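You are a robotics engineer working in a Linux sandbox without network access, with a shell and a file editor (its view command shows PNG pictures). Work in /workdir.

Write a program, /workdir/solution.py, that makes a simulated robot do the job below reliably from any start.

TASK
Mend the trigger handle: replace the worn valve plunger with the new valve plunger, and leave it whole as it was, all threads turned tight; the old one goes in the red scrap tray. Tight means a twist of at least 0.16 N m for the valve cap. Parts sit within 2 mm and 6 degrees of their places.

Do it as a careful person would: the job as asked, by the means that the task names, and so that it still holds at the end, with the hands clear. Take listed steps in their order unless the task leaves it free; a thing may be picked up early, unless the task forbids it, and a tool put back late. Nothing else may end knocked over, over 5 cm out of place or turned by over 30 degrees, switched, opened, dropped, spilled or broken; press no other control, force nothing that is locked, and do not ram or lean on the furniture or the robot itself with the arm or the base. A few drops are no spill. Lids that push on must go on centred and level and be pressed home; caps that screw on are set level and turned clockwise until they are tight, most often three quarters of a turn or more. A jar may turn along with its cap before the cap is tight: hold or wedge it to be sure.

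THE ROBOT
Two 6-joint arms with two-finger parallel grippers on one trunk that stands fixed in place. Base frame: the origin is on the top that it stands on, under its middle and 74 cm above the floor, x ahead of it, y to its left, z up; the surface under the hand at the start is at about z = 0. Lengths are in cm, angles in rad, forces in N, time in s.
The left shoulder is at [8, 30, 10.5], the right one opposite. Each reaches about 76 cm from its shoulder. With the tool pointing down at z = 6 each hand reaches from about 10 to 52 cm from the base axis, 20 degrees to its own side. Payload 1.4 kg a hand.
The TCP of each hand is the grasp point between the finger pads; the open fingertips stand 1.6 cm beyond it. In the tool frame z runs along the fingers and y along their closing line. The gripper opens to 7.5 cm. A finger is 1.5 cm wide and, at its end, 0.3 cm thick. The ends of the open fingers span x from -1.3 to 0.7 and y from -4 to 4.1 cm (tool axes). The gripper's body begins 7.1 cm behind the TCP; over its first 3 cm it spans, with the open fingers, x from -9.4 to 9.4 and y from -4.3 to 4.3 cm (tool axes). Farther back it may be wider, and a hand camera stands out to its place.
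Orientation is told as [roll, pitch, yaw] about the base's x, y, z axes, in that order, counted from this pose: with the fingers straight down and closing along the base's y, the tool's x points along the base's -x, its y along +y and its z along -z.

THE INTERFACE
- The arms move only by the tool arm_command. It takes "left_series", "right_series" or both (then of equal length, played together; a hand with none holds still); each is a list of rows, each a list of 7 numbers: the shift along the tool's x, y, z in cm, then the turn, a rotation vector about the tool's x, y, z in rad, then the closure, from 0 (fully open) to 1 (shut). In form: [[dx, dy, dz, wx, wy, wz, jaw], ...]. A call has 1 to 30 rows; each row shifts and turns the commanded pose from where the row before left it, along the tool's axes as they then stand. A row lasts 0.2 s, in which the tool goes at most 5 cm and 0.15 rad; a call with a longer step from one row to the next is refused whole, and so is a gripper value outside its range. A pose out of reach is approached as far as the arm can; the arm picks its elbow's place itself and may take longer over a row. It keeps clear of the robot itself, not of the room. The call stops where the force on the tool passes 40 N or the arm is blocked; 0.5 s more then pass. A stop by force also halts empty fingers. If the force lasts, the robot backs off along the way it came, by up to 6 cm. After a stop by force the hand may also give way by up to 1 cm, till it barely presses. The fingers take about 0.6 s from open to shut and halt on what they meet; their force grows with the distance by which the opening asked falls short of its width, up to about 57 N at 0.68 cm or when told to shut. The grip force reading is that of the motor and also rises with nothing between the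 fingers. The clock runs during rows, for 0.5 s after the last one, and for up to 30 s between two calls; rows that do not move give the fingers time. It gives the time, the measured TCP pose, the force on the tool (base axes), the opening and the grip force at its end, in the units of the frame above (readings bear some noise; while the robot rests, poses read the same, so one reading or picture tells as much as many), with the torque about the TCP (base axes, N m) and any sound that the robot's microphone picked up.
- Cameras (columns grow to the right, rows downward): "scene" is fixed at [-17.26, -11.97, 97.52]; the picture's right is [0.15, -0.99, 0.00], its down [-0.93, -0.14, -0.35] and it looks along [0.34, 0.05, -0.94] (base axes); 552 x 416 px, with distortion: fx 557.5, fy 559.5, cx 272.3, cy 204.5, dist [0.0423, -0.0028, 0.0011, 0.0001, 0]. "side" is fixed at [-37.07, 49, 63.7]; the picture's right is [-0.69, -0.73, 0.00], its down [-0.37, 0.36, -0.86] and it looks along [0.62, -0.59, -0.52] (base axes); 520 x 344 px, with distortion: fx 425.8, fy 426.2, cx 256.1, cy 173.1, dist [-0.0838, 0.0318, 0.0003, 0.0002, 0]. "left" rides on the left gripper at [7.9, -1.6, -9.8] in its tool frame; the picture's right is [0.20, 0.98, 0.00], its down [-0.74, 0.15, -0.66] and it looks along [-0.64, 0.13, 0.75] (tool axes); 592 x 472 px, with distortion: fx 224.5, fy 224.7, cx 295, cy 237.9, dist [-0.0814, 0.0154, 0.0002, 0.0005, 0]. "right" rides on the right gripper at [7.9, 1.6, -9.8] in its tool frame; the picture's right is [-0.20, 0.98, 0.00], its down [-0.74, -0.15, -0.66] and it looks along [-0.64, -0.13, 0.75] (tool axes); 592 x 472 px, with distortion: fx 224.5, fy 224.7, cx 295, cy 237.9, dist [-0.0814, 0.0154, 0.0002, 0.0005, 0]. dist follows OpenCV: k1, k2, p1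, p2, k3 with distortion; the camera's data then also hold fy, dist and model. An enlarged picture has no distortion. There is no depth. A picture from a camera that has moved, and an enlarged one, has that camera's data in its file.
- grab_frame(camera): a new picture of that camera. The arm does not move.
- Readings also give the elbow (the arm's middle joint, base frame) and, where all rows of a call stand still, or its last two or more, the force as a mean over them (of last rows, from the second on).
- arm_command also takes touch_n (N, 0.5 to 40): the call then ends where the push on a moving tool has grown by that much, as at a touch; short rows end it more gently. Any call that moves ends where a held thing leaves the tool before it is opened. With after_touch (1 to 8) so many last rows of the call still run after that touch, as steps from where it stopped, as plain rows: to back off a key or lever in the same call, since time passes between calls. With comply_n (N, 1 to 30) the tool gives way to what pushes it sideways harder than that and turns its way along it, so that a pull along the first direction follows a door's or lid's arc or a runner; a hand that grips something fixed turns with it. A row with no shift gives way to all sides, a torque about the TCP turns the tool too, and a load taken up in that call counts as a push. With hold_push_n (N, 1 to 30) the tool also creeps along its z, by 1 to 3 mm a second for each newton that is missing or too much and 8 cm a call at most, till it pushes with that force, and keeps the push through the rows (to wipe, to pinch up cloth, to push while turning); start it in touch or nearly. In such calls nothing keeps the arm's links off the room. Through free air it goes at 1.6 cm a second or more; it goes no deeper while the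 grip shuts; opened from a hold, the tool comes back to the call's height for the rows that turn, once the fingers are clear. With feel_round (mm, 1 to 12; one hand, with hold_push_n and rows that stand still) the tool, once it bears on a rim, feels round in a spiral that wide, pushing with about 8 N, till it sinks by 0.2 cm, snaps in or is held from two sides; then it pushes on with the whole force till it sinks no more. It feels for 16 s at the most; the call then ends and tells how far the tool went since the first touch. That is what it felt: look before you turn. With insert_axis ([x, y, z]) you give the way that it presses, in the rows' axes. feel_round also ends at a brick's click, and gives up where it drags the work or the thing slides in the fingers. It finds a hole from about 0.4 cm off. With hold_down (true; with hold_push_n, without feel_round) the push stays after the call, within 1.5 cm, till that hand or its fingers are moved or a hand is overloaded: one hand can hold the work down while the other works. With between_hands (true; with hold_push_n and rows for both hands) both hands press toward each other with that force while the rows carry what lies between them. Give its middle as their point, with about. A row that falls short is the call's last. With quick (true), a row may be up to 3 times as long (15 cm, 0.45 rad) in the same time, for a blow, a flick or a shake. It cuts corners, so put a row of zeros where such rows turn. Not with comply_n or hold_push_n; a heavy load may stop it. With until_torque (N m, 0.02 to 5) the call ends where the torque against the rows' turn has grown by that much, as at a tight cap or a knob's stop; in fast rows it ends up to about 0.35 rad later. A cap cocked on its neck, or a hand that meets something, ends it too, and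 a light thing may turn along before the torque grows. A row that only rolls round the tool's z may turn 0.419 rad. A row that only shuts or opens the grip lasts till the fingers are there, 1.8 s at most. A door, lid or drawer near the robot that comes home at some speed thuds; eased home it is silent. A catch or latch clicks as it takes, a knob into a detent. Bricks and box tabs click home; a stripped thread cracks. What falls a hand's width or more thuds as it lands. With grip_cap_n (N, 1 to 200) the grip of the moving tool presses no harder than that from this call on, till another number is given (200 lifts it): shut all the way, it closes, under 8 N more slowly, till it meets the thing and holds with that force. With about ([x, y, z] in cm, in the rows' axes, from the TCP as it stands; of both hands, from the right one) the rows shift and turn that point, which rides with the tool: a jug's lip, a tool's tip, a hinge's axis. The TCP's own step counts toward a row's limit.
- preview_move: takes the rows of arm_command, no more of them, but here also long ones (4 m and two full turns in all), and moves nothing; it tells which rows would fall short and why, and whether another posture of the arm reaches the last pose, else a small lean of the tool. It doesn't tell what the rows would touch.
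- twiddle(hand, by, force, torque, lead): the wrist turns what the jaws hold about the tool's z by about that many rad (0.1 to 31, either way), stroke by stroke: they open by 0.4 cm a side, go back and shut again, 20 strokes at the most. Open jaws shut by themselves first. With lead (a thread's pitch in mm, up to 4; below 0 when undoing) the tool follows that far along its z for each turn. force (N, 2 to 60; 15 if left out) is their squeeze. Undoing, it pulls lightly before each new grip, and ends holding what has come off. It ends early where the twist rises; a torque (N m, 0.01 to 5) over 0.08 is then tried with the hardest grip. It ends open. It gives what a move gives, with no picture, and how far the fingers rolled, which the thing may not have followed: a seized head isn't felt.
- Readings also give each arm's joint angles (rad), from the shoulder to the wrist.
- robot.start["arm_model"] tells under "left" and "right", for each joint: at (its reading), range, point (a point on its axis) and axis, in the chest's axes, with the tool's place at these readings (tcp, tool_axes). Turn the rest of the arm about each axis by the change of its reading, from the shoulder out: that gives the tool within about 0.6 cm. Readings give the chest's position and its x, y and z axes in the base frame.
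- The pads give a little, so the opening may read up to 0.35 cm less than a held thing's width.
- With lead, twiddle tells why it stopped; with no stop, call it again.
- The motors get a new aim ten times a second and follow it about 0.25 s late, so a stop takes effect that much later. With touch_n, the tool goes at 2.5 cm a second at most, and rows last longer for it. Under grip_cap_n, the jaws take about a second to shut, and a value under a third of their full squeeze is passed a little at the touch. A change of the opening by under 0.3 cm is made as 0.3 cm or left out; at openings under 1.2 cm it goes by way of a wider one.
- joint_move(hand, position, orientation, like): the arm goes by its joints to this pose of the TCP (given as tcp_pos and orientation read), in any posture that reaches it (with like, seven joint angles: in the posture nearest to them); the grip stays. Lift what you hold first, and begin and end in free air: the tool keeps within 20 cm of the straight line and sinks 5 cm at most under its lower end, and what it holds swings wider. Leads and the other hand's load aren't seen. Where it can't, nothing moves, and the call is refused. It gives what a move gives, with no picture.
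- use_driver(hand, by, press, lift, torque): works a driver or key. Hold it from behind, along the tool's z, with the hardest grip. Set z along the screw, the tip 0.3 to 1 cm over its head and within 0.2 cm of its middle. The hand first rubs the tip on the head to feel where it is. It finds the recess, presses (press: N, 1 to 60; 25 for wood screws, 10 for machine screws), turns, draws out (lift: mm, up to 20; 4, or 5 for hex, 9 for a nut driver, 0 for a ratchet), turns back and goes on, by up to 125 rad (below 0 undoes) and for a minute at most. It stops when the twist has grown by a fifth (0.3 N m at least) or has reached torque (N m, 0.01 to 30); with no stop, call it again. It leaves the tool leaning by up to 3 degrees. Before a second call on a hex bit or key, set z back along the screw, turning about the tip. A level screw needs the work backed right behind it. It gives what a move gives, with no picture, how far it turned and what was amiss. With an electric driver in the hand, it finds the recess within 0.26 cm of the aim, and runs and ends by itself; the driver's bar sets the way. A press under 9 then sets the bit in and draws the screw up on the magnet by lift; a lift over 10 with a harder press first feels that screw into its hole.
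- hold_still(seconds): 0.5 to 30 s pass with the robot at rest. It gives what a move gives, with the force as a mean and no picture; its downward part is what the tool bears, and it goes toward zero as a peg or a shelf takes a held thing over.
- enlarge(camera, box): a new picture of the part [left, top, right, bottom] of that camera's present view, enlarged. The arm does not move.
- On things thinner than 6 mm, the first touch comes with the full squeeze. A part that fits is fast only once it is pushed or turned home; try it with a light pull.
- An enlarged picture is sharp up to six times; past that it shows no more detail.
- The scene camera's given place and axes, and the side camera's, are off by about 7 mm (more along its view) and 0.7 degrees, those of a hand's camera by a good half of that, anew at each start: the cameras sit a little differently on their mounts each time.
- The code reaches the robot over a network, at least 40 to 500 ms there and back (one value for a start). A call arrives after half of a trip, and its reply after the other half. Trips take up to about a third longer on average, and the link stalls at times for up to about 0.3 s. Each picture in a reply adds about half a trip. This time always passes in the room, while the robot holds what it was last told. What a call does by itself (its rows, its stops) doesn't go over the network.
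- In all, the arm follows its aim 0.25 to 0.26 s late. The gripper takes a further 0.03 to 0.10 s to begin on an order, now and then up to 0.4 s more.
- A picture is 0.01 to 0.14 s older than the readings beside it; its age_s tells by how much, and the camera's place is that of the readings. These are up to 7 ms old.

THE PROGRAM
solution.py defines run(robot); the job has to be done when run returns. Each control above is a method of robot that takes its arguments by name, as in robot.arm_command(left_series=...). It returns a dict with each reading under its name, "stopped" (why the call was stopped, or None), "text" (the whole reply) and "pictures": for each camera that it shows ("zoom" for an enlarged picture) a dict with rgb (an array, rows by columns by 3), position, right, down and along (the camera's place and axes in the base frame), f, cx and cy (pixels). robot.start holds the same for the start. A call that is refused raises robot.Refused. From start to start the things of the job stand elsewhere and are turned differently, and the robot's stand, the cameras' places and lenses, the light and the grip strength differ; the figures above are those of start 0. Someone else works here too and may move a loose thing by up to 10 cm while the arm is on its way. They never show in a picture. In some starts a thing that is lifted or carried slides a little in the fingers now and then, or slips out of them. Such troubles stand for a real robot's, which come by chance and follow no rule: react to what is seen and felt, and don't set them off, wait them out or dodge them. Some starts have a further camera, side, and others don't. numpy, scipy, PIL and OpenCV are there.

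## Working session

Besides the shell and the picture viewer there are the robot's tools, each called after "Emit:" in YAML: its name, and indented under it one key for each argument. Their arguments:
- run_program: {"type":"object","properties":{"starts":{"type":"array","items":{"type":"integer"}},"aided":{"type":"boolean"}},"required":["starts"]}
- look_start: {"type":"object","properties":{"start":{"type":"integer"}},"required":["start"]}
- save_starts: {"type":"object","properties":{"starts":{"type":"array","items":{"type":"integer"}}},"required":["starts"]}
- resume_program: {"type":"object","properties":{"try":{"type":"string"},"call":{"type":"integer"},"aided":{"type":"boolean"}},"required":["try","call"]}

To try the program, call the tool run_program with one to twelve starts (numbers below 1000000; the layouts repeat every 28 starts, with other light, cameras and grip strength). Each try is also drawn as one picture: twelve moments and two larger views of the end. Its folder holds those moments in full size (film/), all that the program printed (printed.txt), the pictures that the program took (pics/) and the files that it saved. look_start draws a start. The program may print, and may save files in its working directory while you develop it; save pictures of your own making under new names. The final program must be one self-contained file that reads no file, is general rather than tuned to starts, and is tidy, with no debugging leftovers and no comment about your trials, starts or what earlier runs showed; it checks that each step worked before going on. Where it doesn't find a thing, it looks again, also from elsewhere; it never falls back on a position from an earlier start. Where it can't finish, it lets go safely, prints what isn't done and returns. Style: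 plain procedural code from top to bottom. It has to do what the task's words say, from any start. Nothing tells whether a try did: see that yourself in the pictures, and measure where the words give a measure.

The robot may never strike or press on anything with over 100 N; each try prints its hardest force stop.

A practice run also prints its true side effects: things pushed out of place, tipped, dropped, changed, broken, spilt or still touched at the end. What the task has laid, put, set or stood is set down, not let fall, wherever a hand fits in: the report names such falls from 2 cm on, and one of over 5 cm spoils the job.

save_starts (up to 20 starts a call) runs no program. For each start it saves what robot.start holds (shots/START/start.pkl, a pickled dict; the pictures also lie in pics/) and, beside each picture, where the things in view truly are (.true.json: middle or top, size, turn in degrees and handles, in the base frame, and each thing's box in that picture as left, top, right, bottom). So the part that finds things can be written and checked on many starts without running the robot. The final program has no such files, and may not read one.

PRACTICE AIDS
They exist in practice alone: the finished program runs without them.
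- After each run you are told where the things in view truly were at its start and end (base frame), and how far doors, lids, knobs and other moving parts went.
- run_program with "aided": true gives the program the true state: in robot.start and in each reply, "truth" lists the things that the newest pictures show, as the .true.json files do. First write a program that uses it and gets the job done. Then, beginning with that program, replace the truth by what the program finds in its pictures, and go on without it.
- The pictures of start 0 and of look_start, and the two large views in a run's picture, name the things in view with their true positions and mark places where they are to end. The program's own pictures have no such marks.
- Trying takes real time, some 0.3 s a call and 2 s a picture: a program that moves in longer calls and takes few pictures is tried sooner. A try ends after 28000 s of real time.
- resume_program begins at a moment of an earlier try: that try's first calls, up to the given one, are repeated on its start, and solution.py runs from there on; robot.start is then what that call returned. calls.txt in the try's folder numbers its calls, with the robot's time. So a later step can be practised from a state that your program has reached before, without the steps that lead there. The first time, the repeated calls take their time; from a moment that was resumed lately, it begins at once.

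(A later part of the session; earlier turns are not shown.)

Emit:
run_program:
  starts: [0,5,12,18,22,26]
  aided: true

```text
start 0: the program ran to its end; ended at 52 s after 51 calls; force stops 0; side effects: none; picture: runs/012_start0/film.png
truly, at the start (base frame, cm): new valve plunger middle [22.5, -24.8, 2.3], turned 138.0 degrees; valve cap middle [14.5, -20.0, 7.6], turned -90.0 degrees; red scrap tray top [17.3, 8.9, 0.4], turned -115.0 degrees; leaflet middle [40.9, -11.7, 13.3], turned -81.0 degrees; spares board middle [12.0, -43.5, 0.8], turned -90.0 degrees; red scrap tray middle [17.3, 8.9, 1.5], turned -115.0 degrees
truly, at the end (base frame, cm): new valve plunger middle [22.5, -24.8, 2.3], turned 138.0 degrees; valve cap middle [14.5, -20.0, 7.6], turned -90.0 degrees; red scrap tray top [17.3, 8.9, 0.4], turned -115.0 degrees; leaflet middle [40.9, -11.7, 13.3], turned -81.0 degrees; spares board middle [12.0, -43.5, 0.8], turned -90.0 degrees; red scrap tray middle [17.3, 8.9, 1.5], turned -115.0 degrees
[0s c0] {'leaflet': array([ 40.6 , -11.3 ,  -1.41]), 'handle': array([ 14.1 , -20.2 ,  -1.61]), 'tray': array([17.6 ,  9.  ,  1.11])}
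[29s c27] n 9 off [-0.27  0.17  3.62  1.37  0.52 -1.5 ] mount [-0.3   0.73  0.06  0.27  0.33  0.46] H [ 13.04 -20.21  -1.61] [1.74 3.34 3.88 1.4  2.48 4.57 1.55 2.19 2.54]
[34s c29] arrive tcp [ 20.89 -25.2    9.  ] tilt [ 0.3 -0.1] slack [-11   4  10 -13 -11  12] F [0.9 1.8 2.5] T [-0.01  0.08  0.07] gap 4.02
[37s c32] settled 0.04 band [[-7.0, -1.0, -17.0, -14.0, -11.0, -17.0], [8.0, 8.0, 10.0, 14.0, 10.0, 12.0]]
[40s c35] arrive tcp [ 20.87 -25.33  11.98] tilt [0.  0.1] slack [  9  10 -19  16  -5 -20] F [-3.1 -2.1 -3.9] T [-0.01 -0.1  -0.04] gap 4.02
[42s c37] settled 0.06 band [[-4.0, -1.0, -19.0, -13.0, -11.0, -19.0], [5.0, 9.0, 11.0, 14.0, 10.0, 14.0]]
[44s c40] arrive tcp [ 20.91 -25.41   7.49] tilt [0.1 0.1] slack [ 10  10  10 -13  -3 -17] F [ 1.5 -0.7  2.8] T [-0.02  0.1  -0.06] gap 4.02
[46s c42] settled 0.04 band [[-6.0, -2.0, -19.0, -12.0, -11.0, -16.0], [9.0, 10.0, 10.0, 13.0, 10.0, 10.0]]
[48s c45] arrive tcp [ 20.89 -25.32   9.83] tilt [-0.5 -0.3] slack [ 10 -14 -19  14   8 -19] F [-0.1 -1.7 -4. ] T [ 0.08 -0.06 -0.08] gap 4.02
[49s c46] settled 0.05 band [[-6.0, -12.0, -19.0, -13.0, -11.0, -18.0], [9.0, 15.0, 10.0, 13.0, 10.0, 11.0]]
[51s c49] arrive tcp [ 20.87 -25.31   8.08] tilt [0.1 0.1] slack [  8  -9  12 -15  -6 -18] F [3.1 1.1 2.8] T [-0.07  0.04 -0.12] gap 4.02
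[51s c49] settled 0.08 band [[-6.0, -10.0, -19.0, -14.0, -11.0, -18.0], [8.0, 13.0, 11.0, 14.0, 10.0, 11.0]]

start 5: the program ran to its end; ended at 33 s after 28 calls; force stops 0; side effects: none; picture: runs/012_start5/film.png
truly, at the start (base frame, cm): new valve plunger middle [6.5, 3.6, 2.3], turned 17.0 degrees; valve cap middle [14.5, 20.0, 7.6], turned -90.0 degrees; red scrap tray top [9.2, 50.2, 0.4], turned -125.0 degrees; plain trigger housing middle [46.9, -30.9, 2.3], turned -91.0 degrees; leaflet middle [39.4, 33.0, 13.3], turned -75.0 degrees; returns bench stock tray middle [50.0, -31.0, 2.3], turned -89.0 degrees; plain trigger housing middle [53.1, -30.8, 2.3], turned -86.0 degrees; spares board middle [12.0, -3.5, 0.8], turned -90.0 degrees; red scrap tray middle [9.2, 50.2, 1.5], turned -125.0 degrees
truly, at the end (base frame, cm): new valve plunger middle [6.5, 3.6, 2.3], turned 17.0 degrees; valve cap middle [14.5, 20.0, 7.6], turned -90.0 degrees; red scrap tray top [9.2, 50.2, 0.4], turned -125.0 degrees; plain trigger housing middle [46.9, -30.9, 2.3], turned -91.0 degrees; returns bench stock tray middle [50.0, -31.0, 2.3], turned -89.0 degrees; plain trigger housing middle [53.1, -30.8, 2.3], turned -86.0 degrees; spares board middle [12.0, -3.5, 0.8], turned -90.0 degrees; leaflet middle [39.4, 33.0, 13.3], turned -75.0 degrees; red scrap tray middle [9.2, 50.2, 1.5], turned -125.0 degrees
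[0s c0] {'leaflet': array([40.6 , 30.4 , -1.35]), 'handle': array([15.7 , 17.4 , -1.63]), 'tray': array([10.13, 48.27, -2.18])}
[31s c27] n 9 off [ 0.61 -2.39  3.5  -1.85  1.1  -4.26] mount [0.11 0.24 0.37 0.94 0.24 0.16] H [14.16 20.68 -1.57] [2.05 2.61 1.3  1.95 2.73 3.81 3.69 2.55 3.48]
[33s c28] skip -1.4
[33s c28] skip -0.7
[33s c28] skip 0
[33s c28] skip 0.7
[33s c28] skip 1.4

start 12: the program ran to its end; ended at 37 s after 29 calls; force stops 0; side effects: none; picture: runs/012_start12/film.png
truly, at the start (base frame, cm): new valve plunger middle [8.0, -12.4, 2.3], turned 45.0 degrees; valve cap middle [39.2, -24.4, 7.6], turned 135.0 degrees; red scrap tray top [67.5, -37.4, 0.4], turned 108.0 degrees; leaflet middle [30.1, -47.6, 13.3], turned 122.0 degrees; spares board middle [24.4, -6.0, 0.8], turned 135.0 degrees; red scrap tray middle [67.5, -37.4, 1.5], turned 108.0 degrees
truly, at the end (base frame, cm): new valve plunger middle [8.0, -12.4, 2.3], turned 45.0 degrees; valve cap middle [39.2, -24.4, 7.6], turned 135.0 degrees; red scrap tray top [67.5, -37.4, 0.4], turned 108.0 degrees; spares board middle [24.4, -6.0, 0.8], turned 135.0 degrees; plain trigger housing middle [-19.7, -11.3, 2.3], turned 134.0 degrees; returns bench stock tray middle [-21.9, -13.4, 2.3], turned 137.0 degrees; plain trigger housing middle [-24.0, -15.7, 2.3], turned 139.0 degrees; leaflet middle [30.1, -47.6, 13.3], turned 122.0 degrees
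[0s c0] {'leaflet': array([ 29.2 , -46.4 ,   2.08]), 'handle': array([ 39.2 , -23.8 ,   2.33]), 'tray': array([ 66.74, -36.77,   1.88])}
[23s c18] n 6 off [ 0.13 -0.5   3.41  3.35  0.77 -2.2 ] mount [ 0.1   0.73 -0.4   0.65  0.23  0.14] H [ 36.44 -24.73   2.36] [3.42 2.53 2.19 3.29 4.48 3.28]
[29s c20] arrive tcp [  5.07 -12.82   9.01] tilt [-0.4  0.5] slack [  7 -11  10  -8   3 -13] F [2.9 3.  3.1] T [-0.07  0.03 -0.06] gap 4.0
[33s c23] settled 0.06 band [[-6.0, -10.0, -21.0, -10.0, -7.0, -14.0], [7.0, 8.0, 15.0, 8.0, 10.0, 16.0]]
[36s c26] arrive tcp [  5.16 -12.78  11.99] tilt [-0.1  0.5] slack [  6  13 -24  14  -5 -20] F [ 1.6 -3.6 -4.2] T [ 0.08  0.01 -0.07] gap 4.0
[37s c27] settled 0.05 band [[-5.0, -11.0, -22.0, -12.0, -7.0, -13.0], [6.0, 10.0, 15.0, 11.0, 10.0, 16.0]]
[37s c29] skip 0
[37s c29] skip 0.7
[37s c29] skip 1.4

start 18: the program ran to its end; ended at 60 s after 59 calls; force stops 0; side effects: none; picture: runs/012_start18/film.png
truly, at the start (base frame, cm): new valve plunger middle [52.1, 31.3, 2.3], turned -6.0 degrees; valve cap middle [39.2, 24.4, 7.6], turned 45.0 degrees; red scrap tray top [38.4, 4.0, 0.4], turned 59.0 degrees; spares board middle [57.6, 39.2, 0.8], turned 45.0 degrees; leaflet middle [27.3, 52.6, 13.3], turned 30.0 degrees; red scrap tray middle [38.4, 4.0, 1.5], turned 59.0 degrees
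truly, at the end (base frame, cm): new valve plunger middle [52.1, 31.3, 2.3], turned -6.0 degrees; valve cap middle [39.2, 24.4, 7.6], turned 45.0 degrees; red scrap tray top [38.4, 4.0, 0.4], turned 59.0 degrees; spares board middle [57.6, 39.2, 0.8], turned 45.0 degrees; leaflet middle [27.3, 52.6, 13.3], turned 30.0 degrees; red scrap tray middle [38.4, 4.0, 1.5], turned 59.0 degrees
[0s c0] {'leaflet': array([26.2, 51.4,  0.5]), 'handle': array([37.87, 23.13,  0.72]), 'tray': array([37.26,  3.49, -2.12])}
[27s c27] n 9 off [ 1.41 -0.82  2.24 -2.61  1.23  0.45] mount [-0.23  0.88 -0.65  0.67 -0.18 -0.08] H [39.41 23.99  0.77] [2.91 2.24 2.71 2.18 3.12 4.96 2.66 1.23 3.07]
[32s c29] arrive tcp [52.24 30.57  9.01] tilt [4.4 0.2] slack [ -5  28 -33  17   9 -21] F [-12.   -0.3  -3.8] T [-0.09 -0.06  0.07] gap 4.0
[38s c35] settled 0.13 band [[-3.0, -37.0, -16.0, -19.0, -14.0, -21.0], [5.0, 33.0, 18.0, 10.0, 11.0, 19.0]]
[41s c38] arrive tcp [52.76 30.35 12.51] tilt [14.6 -0. ] slack [ -7 -40   8 -22  13  23] F [-0.6 -0.7 -2.2] T [-0.08  0.04 -0.09] gap 4.0
[47s c44] settled 0.69 band [[-6.0, -28.0, -7.0, -15.0, -14.0, -22.0], [7.0, 21.0, -1.0, 3.0, 12.0, 21.0]]
[50s c47] arrive tcp [52.26 30.8   7.34] tilt [8.7 0.3] slack [ -2  20 -12   1 -16  25] F [-11.1  -1.2  -2.7] T [ 0.07 -0.03 -0.09] gap 4.0
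[51s c48] settled 0.05 band [[-3.0, -29.0, -11.0, -16.0, -14.0, -23.0], [3.0, 21.0, 1.0, 3.0, 12.0, 24.0]]
[53s c51] arrive tcp [52.82 30.61  9.87] tilt [9.6 0.1] slack [ -2 -43  10   5 -14  23] F [ 6.6  0.1 -0.5] T [ 0.1  -0.08 -0.06] gap 4.0
[59s c57] settled 0.26 band [[-4.0, -36.0, -16.0, -11.0, -14.0, -23.0], [4.0, 25.0, 9.0, -2.0, 12.0, 23.0]]
[59s c59] skip 1.4

start 22: the program ran to its end; ended at 83 s after 66 calls; force stops 0; side effects: none; picture: runs/012_start22/film.png
truly, at the start (base frame, cm): new valve plunger middle [22.1, 18.3, 2.3], turned 93.0 degrees; valve cap middle [14.5, 20.0, 7.6], turned -90.0 degrees; red scrap tray top [10.9, 48.0, 0.4], turned -99.0 degrees; leaflet middle [40.4, 25.1, 13.3], turned -90.0 degrees; plain trigger housing middle [46.9, -30.9, 2.3], turned -91.0 degrees; returns bench stock tray middle [50.0, -31.0, 2.3], turned -89.0 degrees; plain trigger housing middle [53.1, -30.8, 2.3], turned -86.0 degrees; red scrap tray middle [10.9, 48.0, 1.5], turned -99.0 degrees; spares board middle [12.0, -3.5, 0.8], turned -90.0 degrees
truly, at the end (base frame, cm): new valve plunger middle [22.1, 18.3, 2.3], turned 93.0 degrees; valve cap middle [14.5, 20.0, 7.6], turned -90.0 degrees; red scrap tray top [10.9, 48.0, 0.4], turned -99.0 degrees; plain trigger housing middle [46.9, -30.9, 2.3], turned -91.0 degrees; returns bench stock tray middle [50.0, -31.0, 2.3], turned -89.0 degrees; plain trigger housing middle [53.1, -30.8, 2.3], turned -86.0 degrees; leaflet middle [40.4, 25.1, 13.3], turned -90.0 degrees; spares board middle [12.0, -3.5, 0.8], turned -90.0 degrees; red scrap tray middle [10.9, 48.0, 1.5], turned -99.0 degrees
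[0s c0] {'leaflet': array([40.  , 24.4 , -1.53]), 'handle': array([14.13, 19.6 , -1.63]), 'tray': array([11.  , 48.2 , -1.63])}
[36s c27] n 9 off [ 0.69 -1.49  2.61 -2.65 -0.12  0.19] mount [0.04 0.74 0.8  0.54 0.37 0.24] H [14.63 20.03 -1.58] [2.8  2.   3.68 2.6  2.5  3.12 3.59 3.55 4.33]
[42s c29] arrive tcp [22.15 18.49  8.93] tilt [0.2 0.4] slack [ -7  11  11  -9   6 -24] F [-0.5 -1.5  3.4] T [0.01 0.08 0.09] gap 4.0
[48s c34] settled 0.07 band [[-9.0, -11.0, -18.0, -9.0, -15.0, -23.0], [6.0, 11.0, 13.0, 12.0, 12.0, 17.0]]
[51s c37] arrive tcp [22.25 18.34 11.98] tilt [-0.1  0.2] slack [ -5   7 -17   9   7  20] F [-4.3  2.  -4.3] T [-0.08 -0.05 -0.06] gap 4.0
[57s c42] settled 0.04 band [[-5.0, -13.0, -17.0, -8.0, -14.0, -24.0], [2.0, 10.0, 13.0, 10.0, 12.0, 19.0]]
[60s c45] arrive tcp [22.06 18.27  7.45] tilt [0.  0.2] slack [-8 13  8 -7 -1 14] F [1.2 0.4 2.7] T [ 0.01  0.06 -0.04] gap 4.0
[66s c50] settled 0.07 band [[-6.0, -13.0, -19.0, -7.0, -13.0, -17.0], [4.0, 11.0, 11.0, 9.0, 11.0, 14.0]]
[69s c53] arrive tcp [22.24 18.14 10.  ] tilt [-0.1  0. ] slack [ -8 -19 -15   9 -12  15] F [-1.7 -0.4 -3.3] T [ 0.04 -0.09 -0.06] gap 4.0
[76s c59] settled 0.04 band [[-8.0, -13.0, -19.0, -7.0, -14.0, -18.0], [7.0, 9.0, 15.0, 9.0, 12.0, 14.0]]
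[80s c62] arrive tcp [22.12 18.38  7.95] tilt [-0.1 -0. ] slack [ -2 -10  11  -7 -13  24] F [ 3.8 -2.5  2.9] T [ 0.1   0.01 -0.06] gap 4.0
[82s c64] settled 0.06 band [[-3.0, -11.0, -19.0, -7.0, -14.0, -18.0], [3.0, 9.0, 13.0, 9.0, 12.0, 15.0]]

start 26: the program ran to its end; ended at 71 s after 55 calls; force stops 0; side effects: none; picture: runs/012_start26/film.png
truly, at the start (base frame, cm): new valve plunger middle [10.3, -15.0, 2.3], turned -49.0 degrees; valve cap middle [14.5, 20.0, 7.6], turned -90.0 degrees; red scrap tray top [21.9, 51.1, 0.4], turned -111.0 degrees; plain trigger housing middle [46.9, -30.9, 2.3], turned -91.0 degrees; returns bench stock tray middle [50.0, -31.0, 2.3], turned -89.0 degrees; plain trigger housing middle [53.1, -30.8, 2.3], turned -86.0 degrees; red scrap tray middle [21.9, 51.1, 1.5], turned -111.0 degrees; leaflet middle [36.4, 8.6, 13.3], turned -92.0 degrees; spares board middle [12.0, -3.5, 0.8], turned -90.0 degrees
truly, at the end (base frame, cm): new valve plunger middle [10.3, -15.0, 2.3], turned -49.0 degrees; valve cap middle [14.5, 20.0, 7.6], turned -90.0 degrees; red scrap tray top [21.9, 51.1, 0.4], turned -111.0 degrees; plain trigger housing middle [46.9, -30.9, 2.3], turned -91.0 degrees; spares board middle [12.0, -3.5, 0.8], turned -90.0 degrees; returns bench stock tray middle [50.0, -31.0, 2.3], turned -89.0 degrees; plain trigger housing middle [53.1, -30.8, 2.3], turned -86.0 degrees; leaflet middle [36.4, 8.6, 13.3], turned -92.0 degrees
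[0s c0] {'leaflet': array([35.8 ,  8.8 , -1.61]), 'handle': array([14.1 , 20.6 , -1.61]), 'tray': array([20.8 , 51.6 ,  1.15])}
[36s c27] n 9 off [ 0.37 -1.44  1.13 -1.11 -0.36  1.18] mount [-0.26  0.37 -0.18  0.36 -0.11 -0.03] H [14.62 20.02 -1.57] [2.73 3.37 2.78 2.27 2.67 4.   2.19 3.03 3.39]
[39s c28] skip -1.4
[39s c28] skip -0.7
[43s c29] arrive tcp [ 11.13 -13.83   9.09] tilt [ 0.3 -5. ] slack [ 26  77 -82  14 -10  31] F [-0.5  3.5 -0.8] T [ 0.   -0.05 -0.08] gap 4.0
[49s c35] settled 1.93 band [[-20.0, -17.0, -44.0, -10.0, -20.0, -27.0], [34.0, 34.0, 26.0, 11.0, 28.0, 40.0]]
[53s c38] arrive tcp [ 11.91 -12.55  11.61] tilt [-1.  -7.5] slack [ 41  48 -22 -61  15  53] F [  2.7 -12.9   3.1] T [ 0.13 -0.08 -0.08] gap 4.0
[59s c44] settled 2.4 band [[-17.0, -9.0, -62.0, -43.0, -26.0, -5.0], [53.0, 61.0, 8.0, 5.0, 44.0, 45.0]]
[63s c47] arrive tcp [ 12.58 -13.99  10.05] tilt [ 0.7 -1.3] slack [ 37 119 -80 -10  38  56] F [-1.5  6.6 -1.2] T [-0.1   0.05 -0.1 ] gap 4.0
[70s c53] settled 1.94 band [[-4.0, 1.0, -70.0, -44.0, -3.0, 3.0], [47.0, 71.0, 0.0, -11.0, 41.0, 49.0]]
```

```bash
cd /workdir && ls -la . src dev && wc -l src/*.py && cat src/a_base.py
```

```text
.:
total 84
drwxr-xr-x  8 agent agent  4096 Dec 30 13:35 .
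drwxr-xr-x 22 root  root   4096 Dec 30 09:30 ..
drwxr-xr-x  2 agent agent  4096 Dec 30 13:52 dev
drwxr-xr-x  2 agent agent  4096 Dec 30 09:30 pics
drwxr-xr-x 19 agent agent  4096 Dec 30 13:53 runs
drwxr-xr-x 42 agent agent  4096 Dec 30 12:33 shots
-rw-r--r--  1 agent agent 45187 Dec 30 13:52 solution.py
drwxr-xr-x  2 agent agent  4096 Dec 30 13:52 src
drwxr-xr-x  3 agent agent  4096 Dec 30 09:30 start0

dev:
total 224124
drwxr-xr-x 2 agent agent     4096 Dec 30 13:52 .
drwxr-xr-x 8 agent agent     4096 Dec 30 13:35 ..
-rw-r--r-- 1 agent agent 71756616 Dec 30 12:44 D.pkl
-rw-r--r-- 1 agent agent 72539098 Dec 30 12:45 D2.pkl
-rw-r--r-- 1 agent agent 72577745 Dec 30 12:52 D3.pkl
-rw-r--r-- 1 agent agent     1805 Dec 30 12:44 ba.py
-rw-r--r-- 1 agent agent     3078 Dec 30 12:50 ba2.py
-rwxr-xr-x 1 agent agent      188 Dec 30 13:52 build.sh
-rw-r--r-- 1 agent agent     5499 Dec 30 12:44 fx.py
-rw-r--r-- 1 agent agent     1681 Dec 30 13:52 harness.py
-rw-r--r-- 1 agent agent      772 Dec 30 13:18 lay.py
-rw-r--r-- 1 agent agent     1017 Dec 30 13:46 ld.py
-rw-r--r-- 1 agent agent     8133 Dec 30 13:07 lib0.py
-rw-r--r-- 1 agent agent  3449593 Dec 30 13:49 m.png
-rw-r--r-- 1 agent agent      541 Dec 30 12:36 mont.py
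-rw-r--r-- 1 agent agent      522 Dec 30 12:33 ov.py
-rw-r--r-- 1 agent agent      433 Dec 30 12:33 sheet.py
-rw-r--r-- 1 agent agent  2962061 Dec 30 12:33 sheet_scene_0.png
-rw-r--r-- 1 agent agent  3103170 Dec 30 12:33 sheet_scene_18.png
-rw-r--r-- 1 agent agent  2988332 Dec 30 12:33 sheet_scene_9.png
-rw-r--r-- 1 agent agent      709 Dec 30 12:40 t1.py
-rw-r--r-- 1 agent agent     1381 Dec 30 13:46 t10.py
-rw-r--r-- 1 agent agent     1010 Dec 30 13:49 t11.py
-rw-r--r-- 1 agent agent      532 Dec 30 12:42 t2.py
-rw-r--r-- 1 agent agent      970 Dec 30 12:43 t3.py
-rw-r--r-- 1 agent agent      899 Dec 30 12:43 t4.py
-rw-r--r-- 1 agent agent      969 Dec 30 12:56 t5.py
-rw-r--r-- 1 agent agent      934 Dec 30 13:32 t6.py
-rw-r--r-- 1 agent agent     2351 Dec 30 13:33 t7.py
-rw-r--r-- 1 agent agent     1334 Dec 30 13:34 t8.py
-rw-r--r-- 1 agent agent      844 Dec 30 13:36 t9.py
-rw-r--r-- 1 agent agent     1289 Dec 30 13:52 x1.py

src:
total 60
drwxr-xr-x 2 agent agent  4096 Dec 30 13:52 .
drwxr-xr-x 8 agent agent  4096 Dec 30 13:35 ..
-rw-r--r-- 1 agent agent 10586 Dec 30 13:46 a_base.py
-rw-r--r-- 1 agent agent  3763 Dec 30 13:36 b_survey.py
-rw-r--r-- 1 agent agent 11594 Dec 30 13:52 c_motion.py
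-rw-r--r-- 1 agent agent 10123 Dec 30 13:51 d_edges.py
-rw-r--r-- 1 agent agent  4915 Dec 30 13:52 e_calib.py
-rw-r--r-- 1 agent agent  1236 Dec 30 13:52 f_find.py
  244 src/a_base.py
   68 src/b_survey.py
  251 src/c_motion.py
  166 src/d_edges.py
  102 src/e_calib.py
   25 src/f_find.py
  856 total
"""Mend the trigger handle: change the valve plunger and screw the cap down again.

Lengths are in cm and angles in rad. A pose is a 4 x 4 matrix in the base frame; a posture holds the six joint
angles of an arm. The handle's frame lies on the bench under the valve, with x toward the white tube.
"""
from types import SimpleNamespace

import cv2
import numpy as np
from scipy.optimize import least_squares
from scipy.spatial.transform import Rotation

JOINTS = [0, 1, 3, 4, 5, 6]             # the readings that belong to the six real joints
DOWN = np.diag([-1.0, 1.0, -1.0])       # the tool's axes with the fingers straight down
UP = np.array([0.0, 0.0, 1.0])


class Unfinished(Exception):
    """A step could not be done."""


# ---------------------------------------------------------------- geometry

def turn(vector):
    return cv2.Rodrigues(np.asarray(vector, float))[0]


def rotvec(matrix):
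    return Rotation.from_matrix(matrix).as_rotvec()


def frame(position, axes=np.eye(3)):
    pose = np.eye(4)
    pose[:3, :3], pose[:3, 3] = axes, position
    return pose


def flat(x, y, yaw):
    return frame([x, y, 0], turn([0, 0, yaw]))


def inverse(pose):
    return frame(-pose[:3, :3].T @ pose[:3, 3], pose[:3, :3].T)


def carry(pose, points):
    return np.asarray(points, float) @ pose[:3, :3].T + pose[:3, 3]


def nudge(step):
    """The pose of a small step: three shifts, then a rotation vector."""
    return frame(step[:3], turn(step[3:6]))


def step_of(pose):
    return np.r_[pose[:3, 3], rotvec(pose[:3, :3])]


def raised(pose, height):
    return frame(height * UP) @ pose


def orthonormal(matrix):
    u, _, vt = np.linalg.svd(np.array(matrix, float))
    return u @ vt


def lattice(*axes):
    return np.stack(np.meshgrid(*axes, indexing="ij"), -1).reshape(-1, len(axes)).astype(float)


def ramp(value, low, high):
    return np.clip((value - low) / (high - low), 0, 1)


def wrap(angle):
    return (angle + np.pi) % (2 * np.pi) - np.pi


# ---------------------------------------------------------------- the arms' kinematics and bulk

def make_arm(start, hand):
    model = start["arm_model"][hand]
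    chest = frame(start["chest position"], orthonormal(start["chest axes"]).T)
    axes = np.array(model["axis"])[JOINTS] @ chest[:3, :3].T
    arm = SimpleNamespace(
        hand=hand, zero=np.array(model["at"])[JOINTS], limits=np.array(model["range"])[JOINTS],
        points=carry(chest, np.array(model["point"])[JOINTS]), axes=axes / np.linalg.norm(axes, axis=1)[:, None],
        tool=chest @ frame(model["tcp"], orthonormal(model["tool_axes"]).T),
        offsets=np.zeros(6), mount=np.eye(4), heading=np.zeros(6), jaw=0.0, held=None, hold=None,
        band=np.outer([-1, 1], [0.008, 0.015, 0.017, 0.013, 0.009, 0.013]))
    arm.cross = np.array([np.cross(np.eye(3), axis) for axis in arm.axes])
    arm.base = arm.points[0, :2]
    take_readings(arm, start)
    arm.command = arm.tcp
    arm.camera = inverse(arm.tcp) @ make_view(start["pictures"][hand]).pose
    return arm


def take_readings(arm, reply):
    axes = Rotation.from_euler("xyz", reply[arm.hand + "_orientation"]).as_matrix() @ DOWN
    arm.tcp = frame(reply[arm.hand + "_tcp_pos"], axes)
    arm.angles = solve(arm, arm.tcp, np.array(reply[arm.hand + "_joint angles"])[JOINTS])[0]
    arm.gap = reply[arm.hand + "_finger_gap"]
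    arm.force = np.array(reply[arm.hand + "_wrist_force"])
    arm.torque = np.array(reply[arm.hand + "_torque"])


def links(arm, postures):
    """How far each of the six links has moved from where the arm model has it, for one posture or many."""
    angle = (np.asarray(postures) - arm.zero)[..., None, None]
    moves = np.zeros(angle.shape[:-2] + (4, 4))
    moves[..., :3, :3] = np.eye(3) + np.sin(angle) * arm.cross + (1 - np.cos(angle)) * (arm.cross @ arm.cross)
    moves[..., :3, 3] = arm.points - (moves[..., :3, :3] @ arm.points[..., None])[..., 0]
    moves[..., 3, 3] = 1
    for i in range(1, 6):
        moves[..., i, :, :] = moves[..., i - 1, :, :] @ moves[..., i, :, :]
    return moves


def tool_pose(arm, posture):
    return links(arm, posture)[..., 5, :, :] @ arm.tool


def solve(arm, pose, posture):
    """The posture near the given one that has the tool at the pose, and whether there is one."""
    posture = np.array(posture, float)
    for _ in range(40):
        moves = links(arm, posture)
        now = moves[5] @ arm.tool
        error = np.r_[pose[:3, 3] - now[:3, 3], 20 * cv2.Rodrigues(pose[:3, :3] @ now[:3, :3].T)[0].ravel()]
        if np.linalg.norm(error) < 1e-3:
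            break
        axes = (moves[:, :3, :3] @ arm.axes[..., None])[..., 0]
        points = (moves[:, :3, :3] @ arm.points[..., None])[..., 0] + moves[:, :3, 3]
        jacobian = np.c_[np.cross(axes, now[:3, 3] - points), 20 * axes].T
        change = np.linalg.solve(jacobian.T @ jacobian + 0.05 * np.eye(6), jacobian.T @ error)
        posture += change * min(1, 0.4 / np.abs(change).max())
    return posture, np.linalg.norm(error) < 0.02


def gripper_spheres(arm, gap):
    """Spheres (x, y, z, radius) in the tool frame that cover the gripper and its camera."""
    spheres = [(-4.4, 0, -11, 3.4), (-4.4, 0, -16, 3.4), (2, 0, -11.3, 1.2),
               (7.9, 1.6 if arm.hand == "right" else -1.6, -10, 1.9)]
    spheres += [(x, y, -7.3, 1.6) for x in (-8, -4.4, -0.8) for y in (-4, 0, 4)]
    for rise, back in ((0.3, -0.4), (1.6, -1), (3.2, -2.4), (4.8, -4.2), (6.8, -8.4)):
        half = 0.2 + 0.15 * rise
        for x in np.linspace(0.5 - half, back, 2 + int(-back / 2)):
            spheres += [(x, side * (gap / 2 + half), 1.6 - rise, half + 0.1) for side in (-1, 1)]
    return np.array(spheres)


def arm_spheres(arm, postures, gap, load=()):
    """Centres (posture, sphere, xyz) and radii of spheres that cover the arm, with the load's spheres last."""
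    shoulder, elbow, wrist, swivel = arm.points[1:5]
    top = elbow + 5.8 * np.cross(wrist - elbow, arm.axes[2]) / np.linalg.norm(wrist - elbow)
    hand = np.vstack([gripper_spheres(arm, gap), *load])
    groups = [(1, [(*shoulder + t * (elbow - shoulder), 3.4) for t in np.linspace(0, 0.85, 7)] + [(*elbow, 5)]),
              (2, [(*top + t * (wrist - top), 3.6) for t in np.linspace(0, 1, 7)] + [(*top, 5)]),
              (3, [(*swivel + 1.8 * np.sign(arm.axes[4] @ (swivel - wrist)) * arm.axes[4], 3.8)]),
              (5, np.c_[carry(arm.tool, hand[:, :3]), hand[:, 3]])]
    link = np.concatenate([[i] * len(group) for i, group in groups])
    spheres = np.vstack([group for _, group in groups])
    moves = links(arm, np.atleast_2d(postures))[:, link]
    return (moves[..., :3, :3] @ spheres[:, :3, None])[..., 0] + moves[..., :3, 3], spheres[:, 3]


# ---------------------------------------------------------------- pictures

def make_view(picture):
    """A picture with its camera's pose (x right, y down, z along) and lens."""
    axes = orthonormal([picture["right"], picture["down"], picture["along"]]).T
    lens = np.array([[picture["f"], 0, picture["cx"]], [0, picture.get("fy", picture["f"]), picture["cy"]], [0, 0, 1]])
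    return SimpleNamespace(rgb=picture["rgb"], pose=frame(picture["position"], axes), lens=lens,
                           dist=np.array(picture.get("dist", np.zeros(5)), float), maps=None, robot=None)


def to_pixels(view, local):
    """Pixels of points in the camera's frame; those behind the camera or far aside land off the picture."""
    depth = np.maximum(local[..., 2], 1e-3)
    x, y = local[..., 0] / depth, local[..., 1] / depth
    k1, k2, p1, p2, k3 = view.dist
    r2 = np.minimum(x * x + y * y, 5)
    gain = 1 + r2 * (k1 + r2 * (k2 + r2 * k3))
    x, y = x * gain + p2 * r2 + 2 * x * (p1 * y + p2 * x), y * gain + p1 * r2 + 2 * y * (p1 * y + p2 * x)
    pixels = np.stack([view.lens[0, 0] * x + view.lens[0, 2], view.lens[1, 1] * y + view.lens[1, 2]], -1)
    return np.where((r2 < 5)[..., None], pixels, -1e3)


def project(view, points):
    return to_pixels(view, carry(inverse(view.pose), points))


def on_level(view, pixels, height):
    """Where the rays of these pixels meet a level plane."""
    plain = cv2.undistortPointsIter(np.array(pixels, float).reshape(-1, 1, 2), view.lens, view.dist, None, None,
                                    (cv2.TERM_CRITERIA_COUNT, 20, 0)).reshape(-1, 2)
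    rays = np.c_[plain, np.ones(len(plain))] @ view.pose[:3, :3].T
    return view.pose[:3, 3] + rays * ((height - view.pose[2, 3]) / np.minimum(rays[:, 2], -1e-3))[:, None]


def pixel_index(view, pixels):
    """Row and column of each pixel, and whether it lies in the picture."""
    size = np.array(view.rgb.shape[1::-1])
    index = np.clip(np.rint(pixels), 0, size - 1).astype(int)
    return index[..., 1], index[..., 0], ((pixels > 0) & (pixels < size - 1)).all(-1)


GREEN, WHITE, ORANGE, YELLOW, RED, BLUE, DARK = range(7)


def colour_maps(view):
    """How well each pixel agrees with each of the named colours, from 0 to 1."""
    if view.maps is None:
        rgb = cv2.GaussianBlur(view.rgb.astype(np.float32), (0, 0), 0.6)
        hue, saturation, value = np.moveaxis(cv2.cvtColor(rgb, cv2.COLOR_RGB2HSV), 2, 0)

        def tone(middle, width, least):
            near = ramp(width - np.abs((hue - middle + 180) % 360 - 180), -2, 2)
            return near * ramp(saturation, 0.75 * least, 1.25 * least) * ramp(value, 25, 45)

        green = tone(150, 28, 0.15)
        bench = np.median(value[green > 0.5]) if (green > 0.5).mean() > 0.02 else 100
        white = ramp(-saturation, -0.22, -0.14) * ramp(value, 0.8 * bench, 1.15 * bench)
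        dark = ramp(-saturation, -0.35, -0.25) * ramp(-value, -1.0 * bench, -0.7 * bench)
        view.maps = np.stack([green, white, tone(20, 10, 0.35), tone(48, 13, 0.45), tone(0, 10, 0.42),
                              tone(218, 24, 0.42), dark], -1).astype(np.float32)
    return view.maps


def robot_depth(view, arms):
    """For each pixel, how far off the nearest part of an arm is."""
    depth = np.full(view.rgb.shape[:2], 1e3, np.float32)
    spheres = [arm_spheres(arm, arm.angles + arm.offsets, arm.gap) for arm in arms]
    local = carry(inverse(view.pose), np.vstack([centres[0] for centres, _ in spheres]))
    radii = np.concatenate([radii for _, radii in spheres])
    for i in np.argsort(-local[:, 2]):
        if local[i, 2] > radii[i] + 2:
            centre = np.clip(to_pixels(view, local[i]), -9e3, 9e3).astype(int)
            size = int(view.lens[0, 0] * (radii[i] + 0.008 * local[i, 2]) / local[i, 2])
            cv2.circle(depth, tuple(centre.tolist()), size, float(local[i, 2] - radii[i]), -1)
    return depth
```

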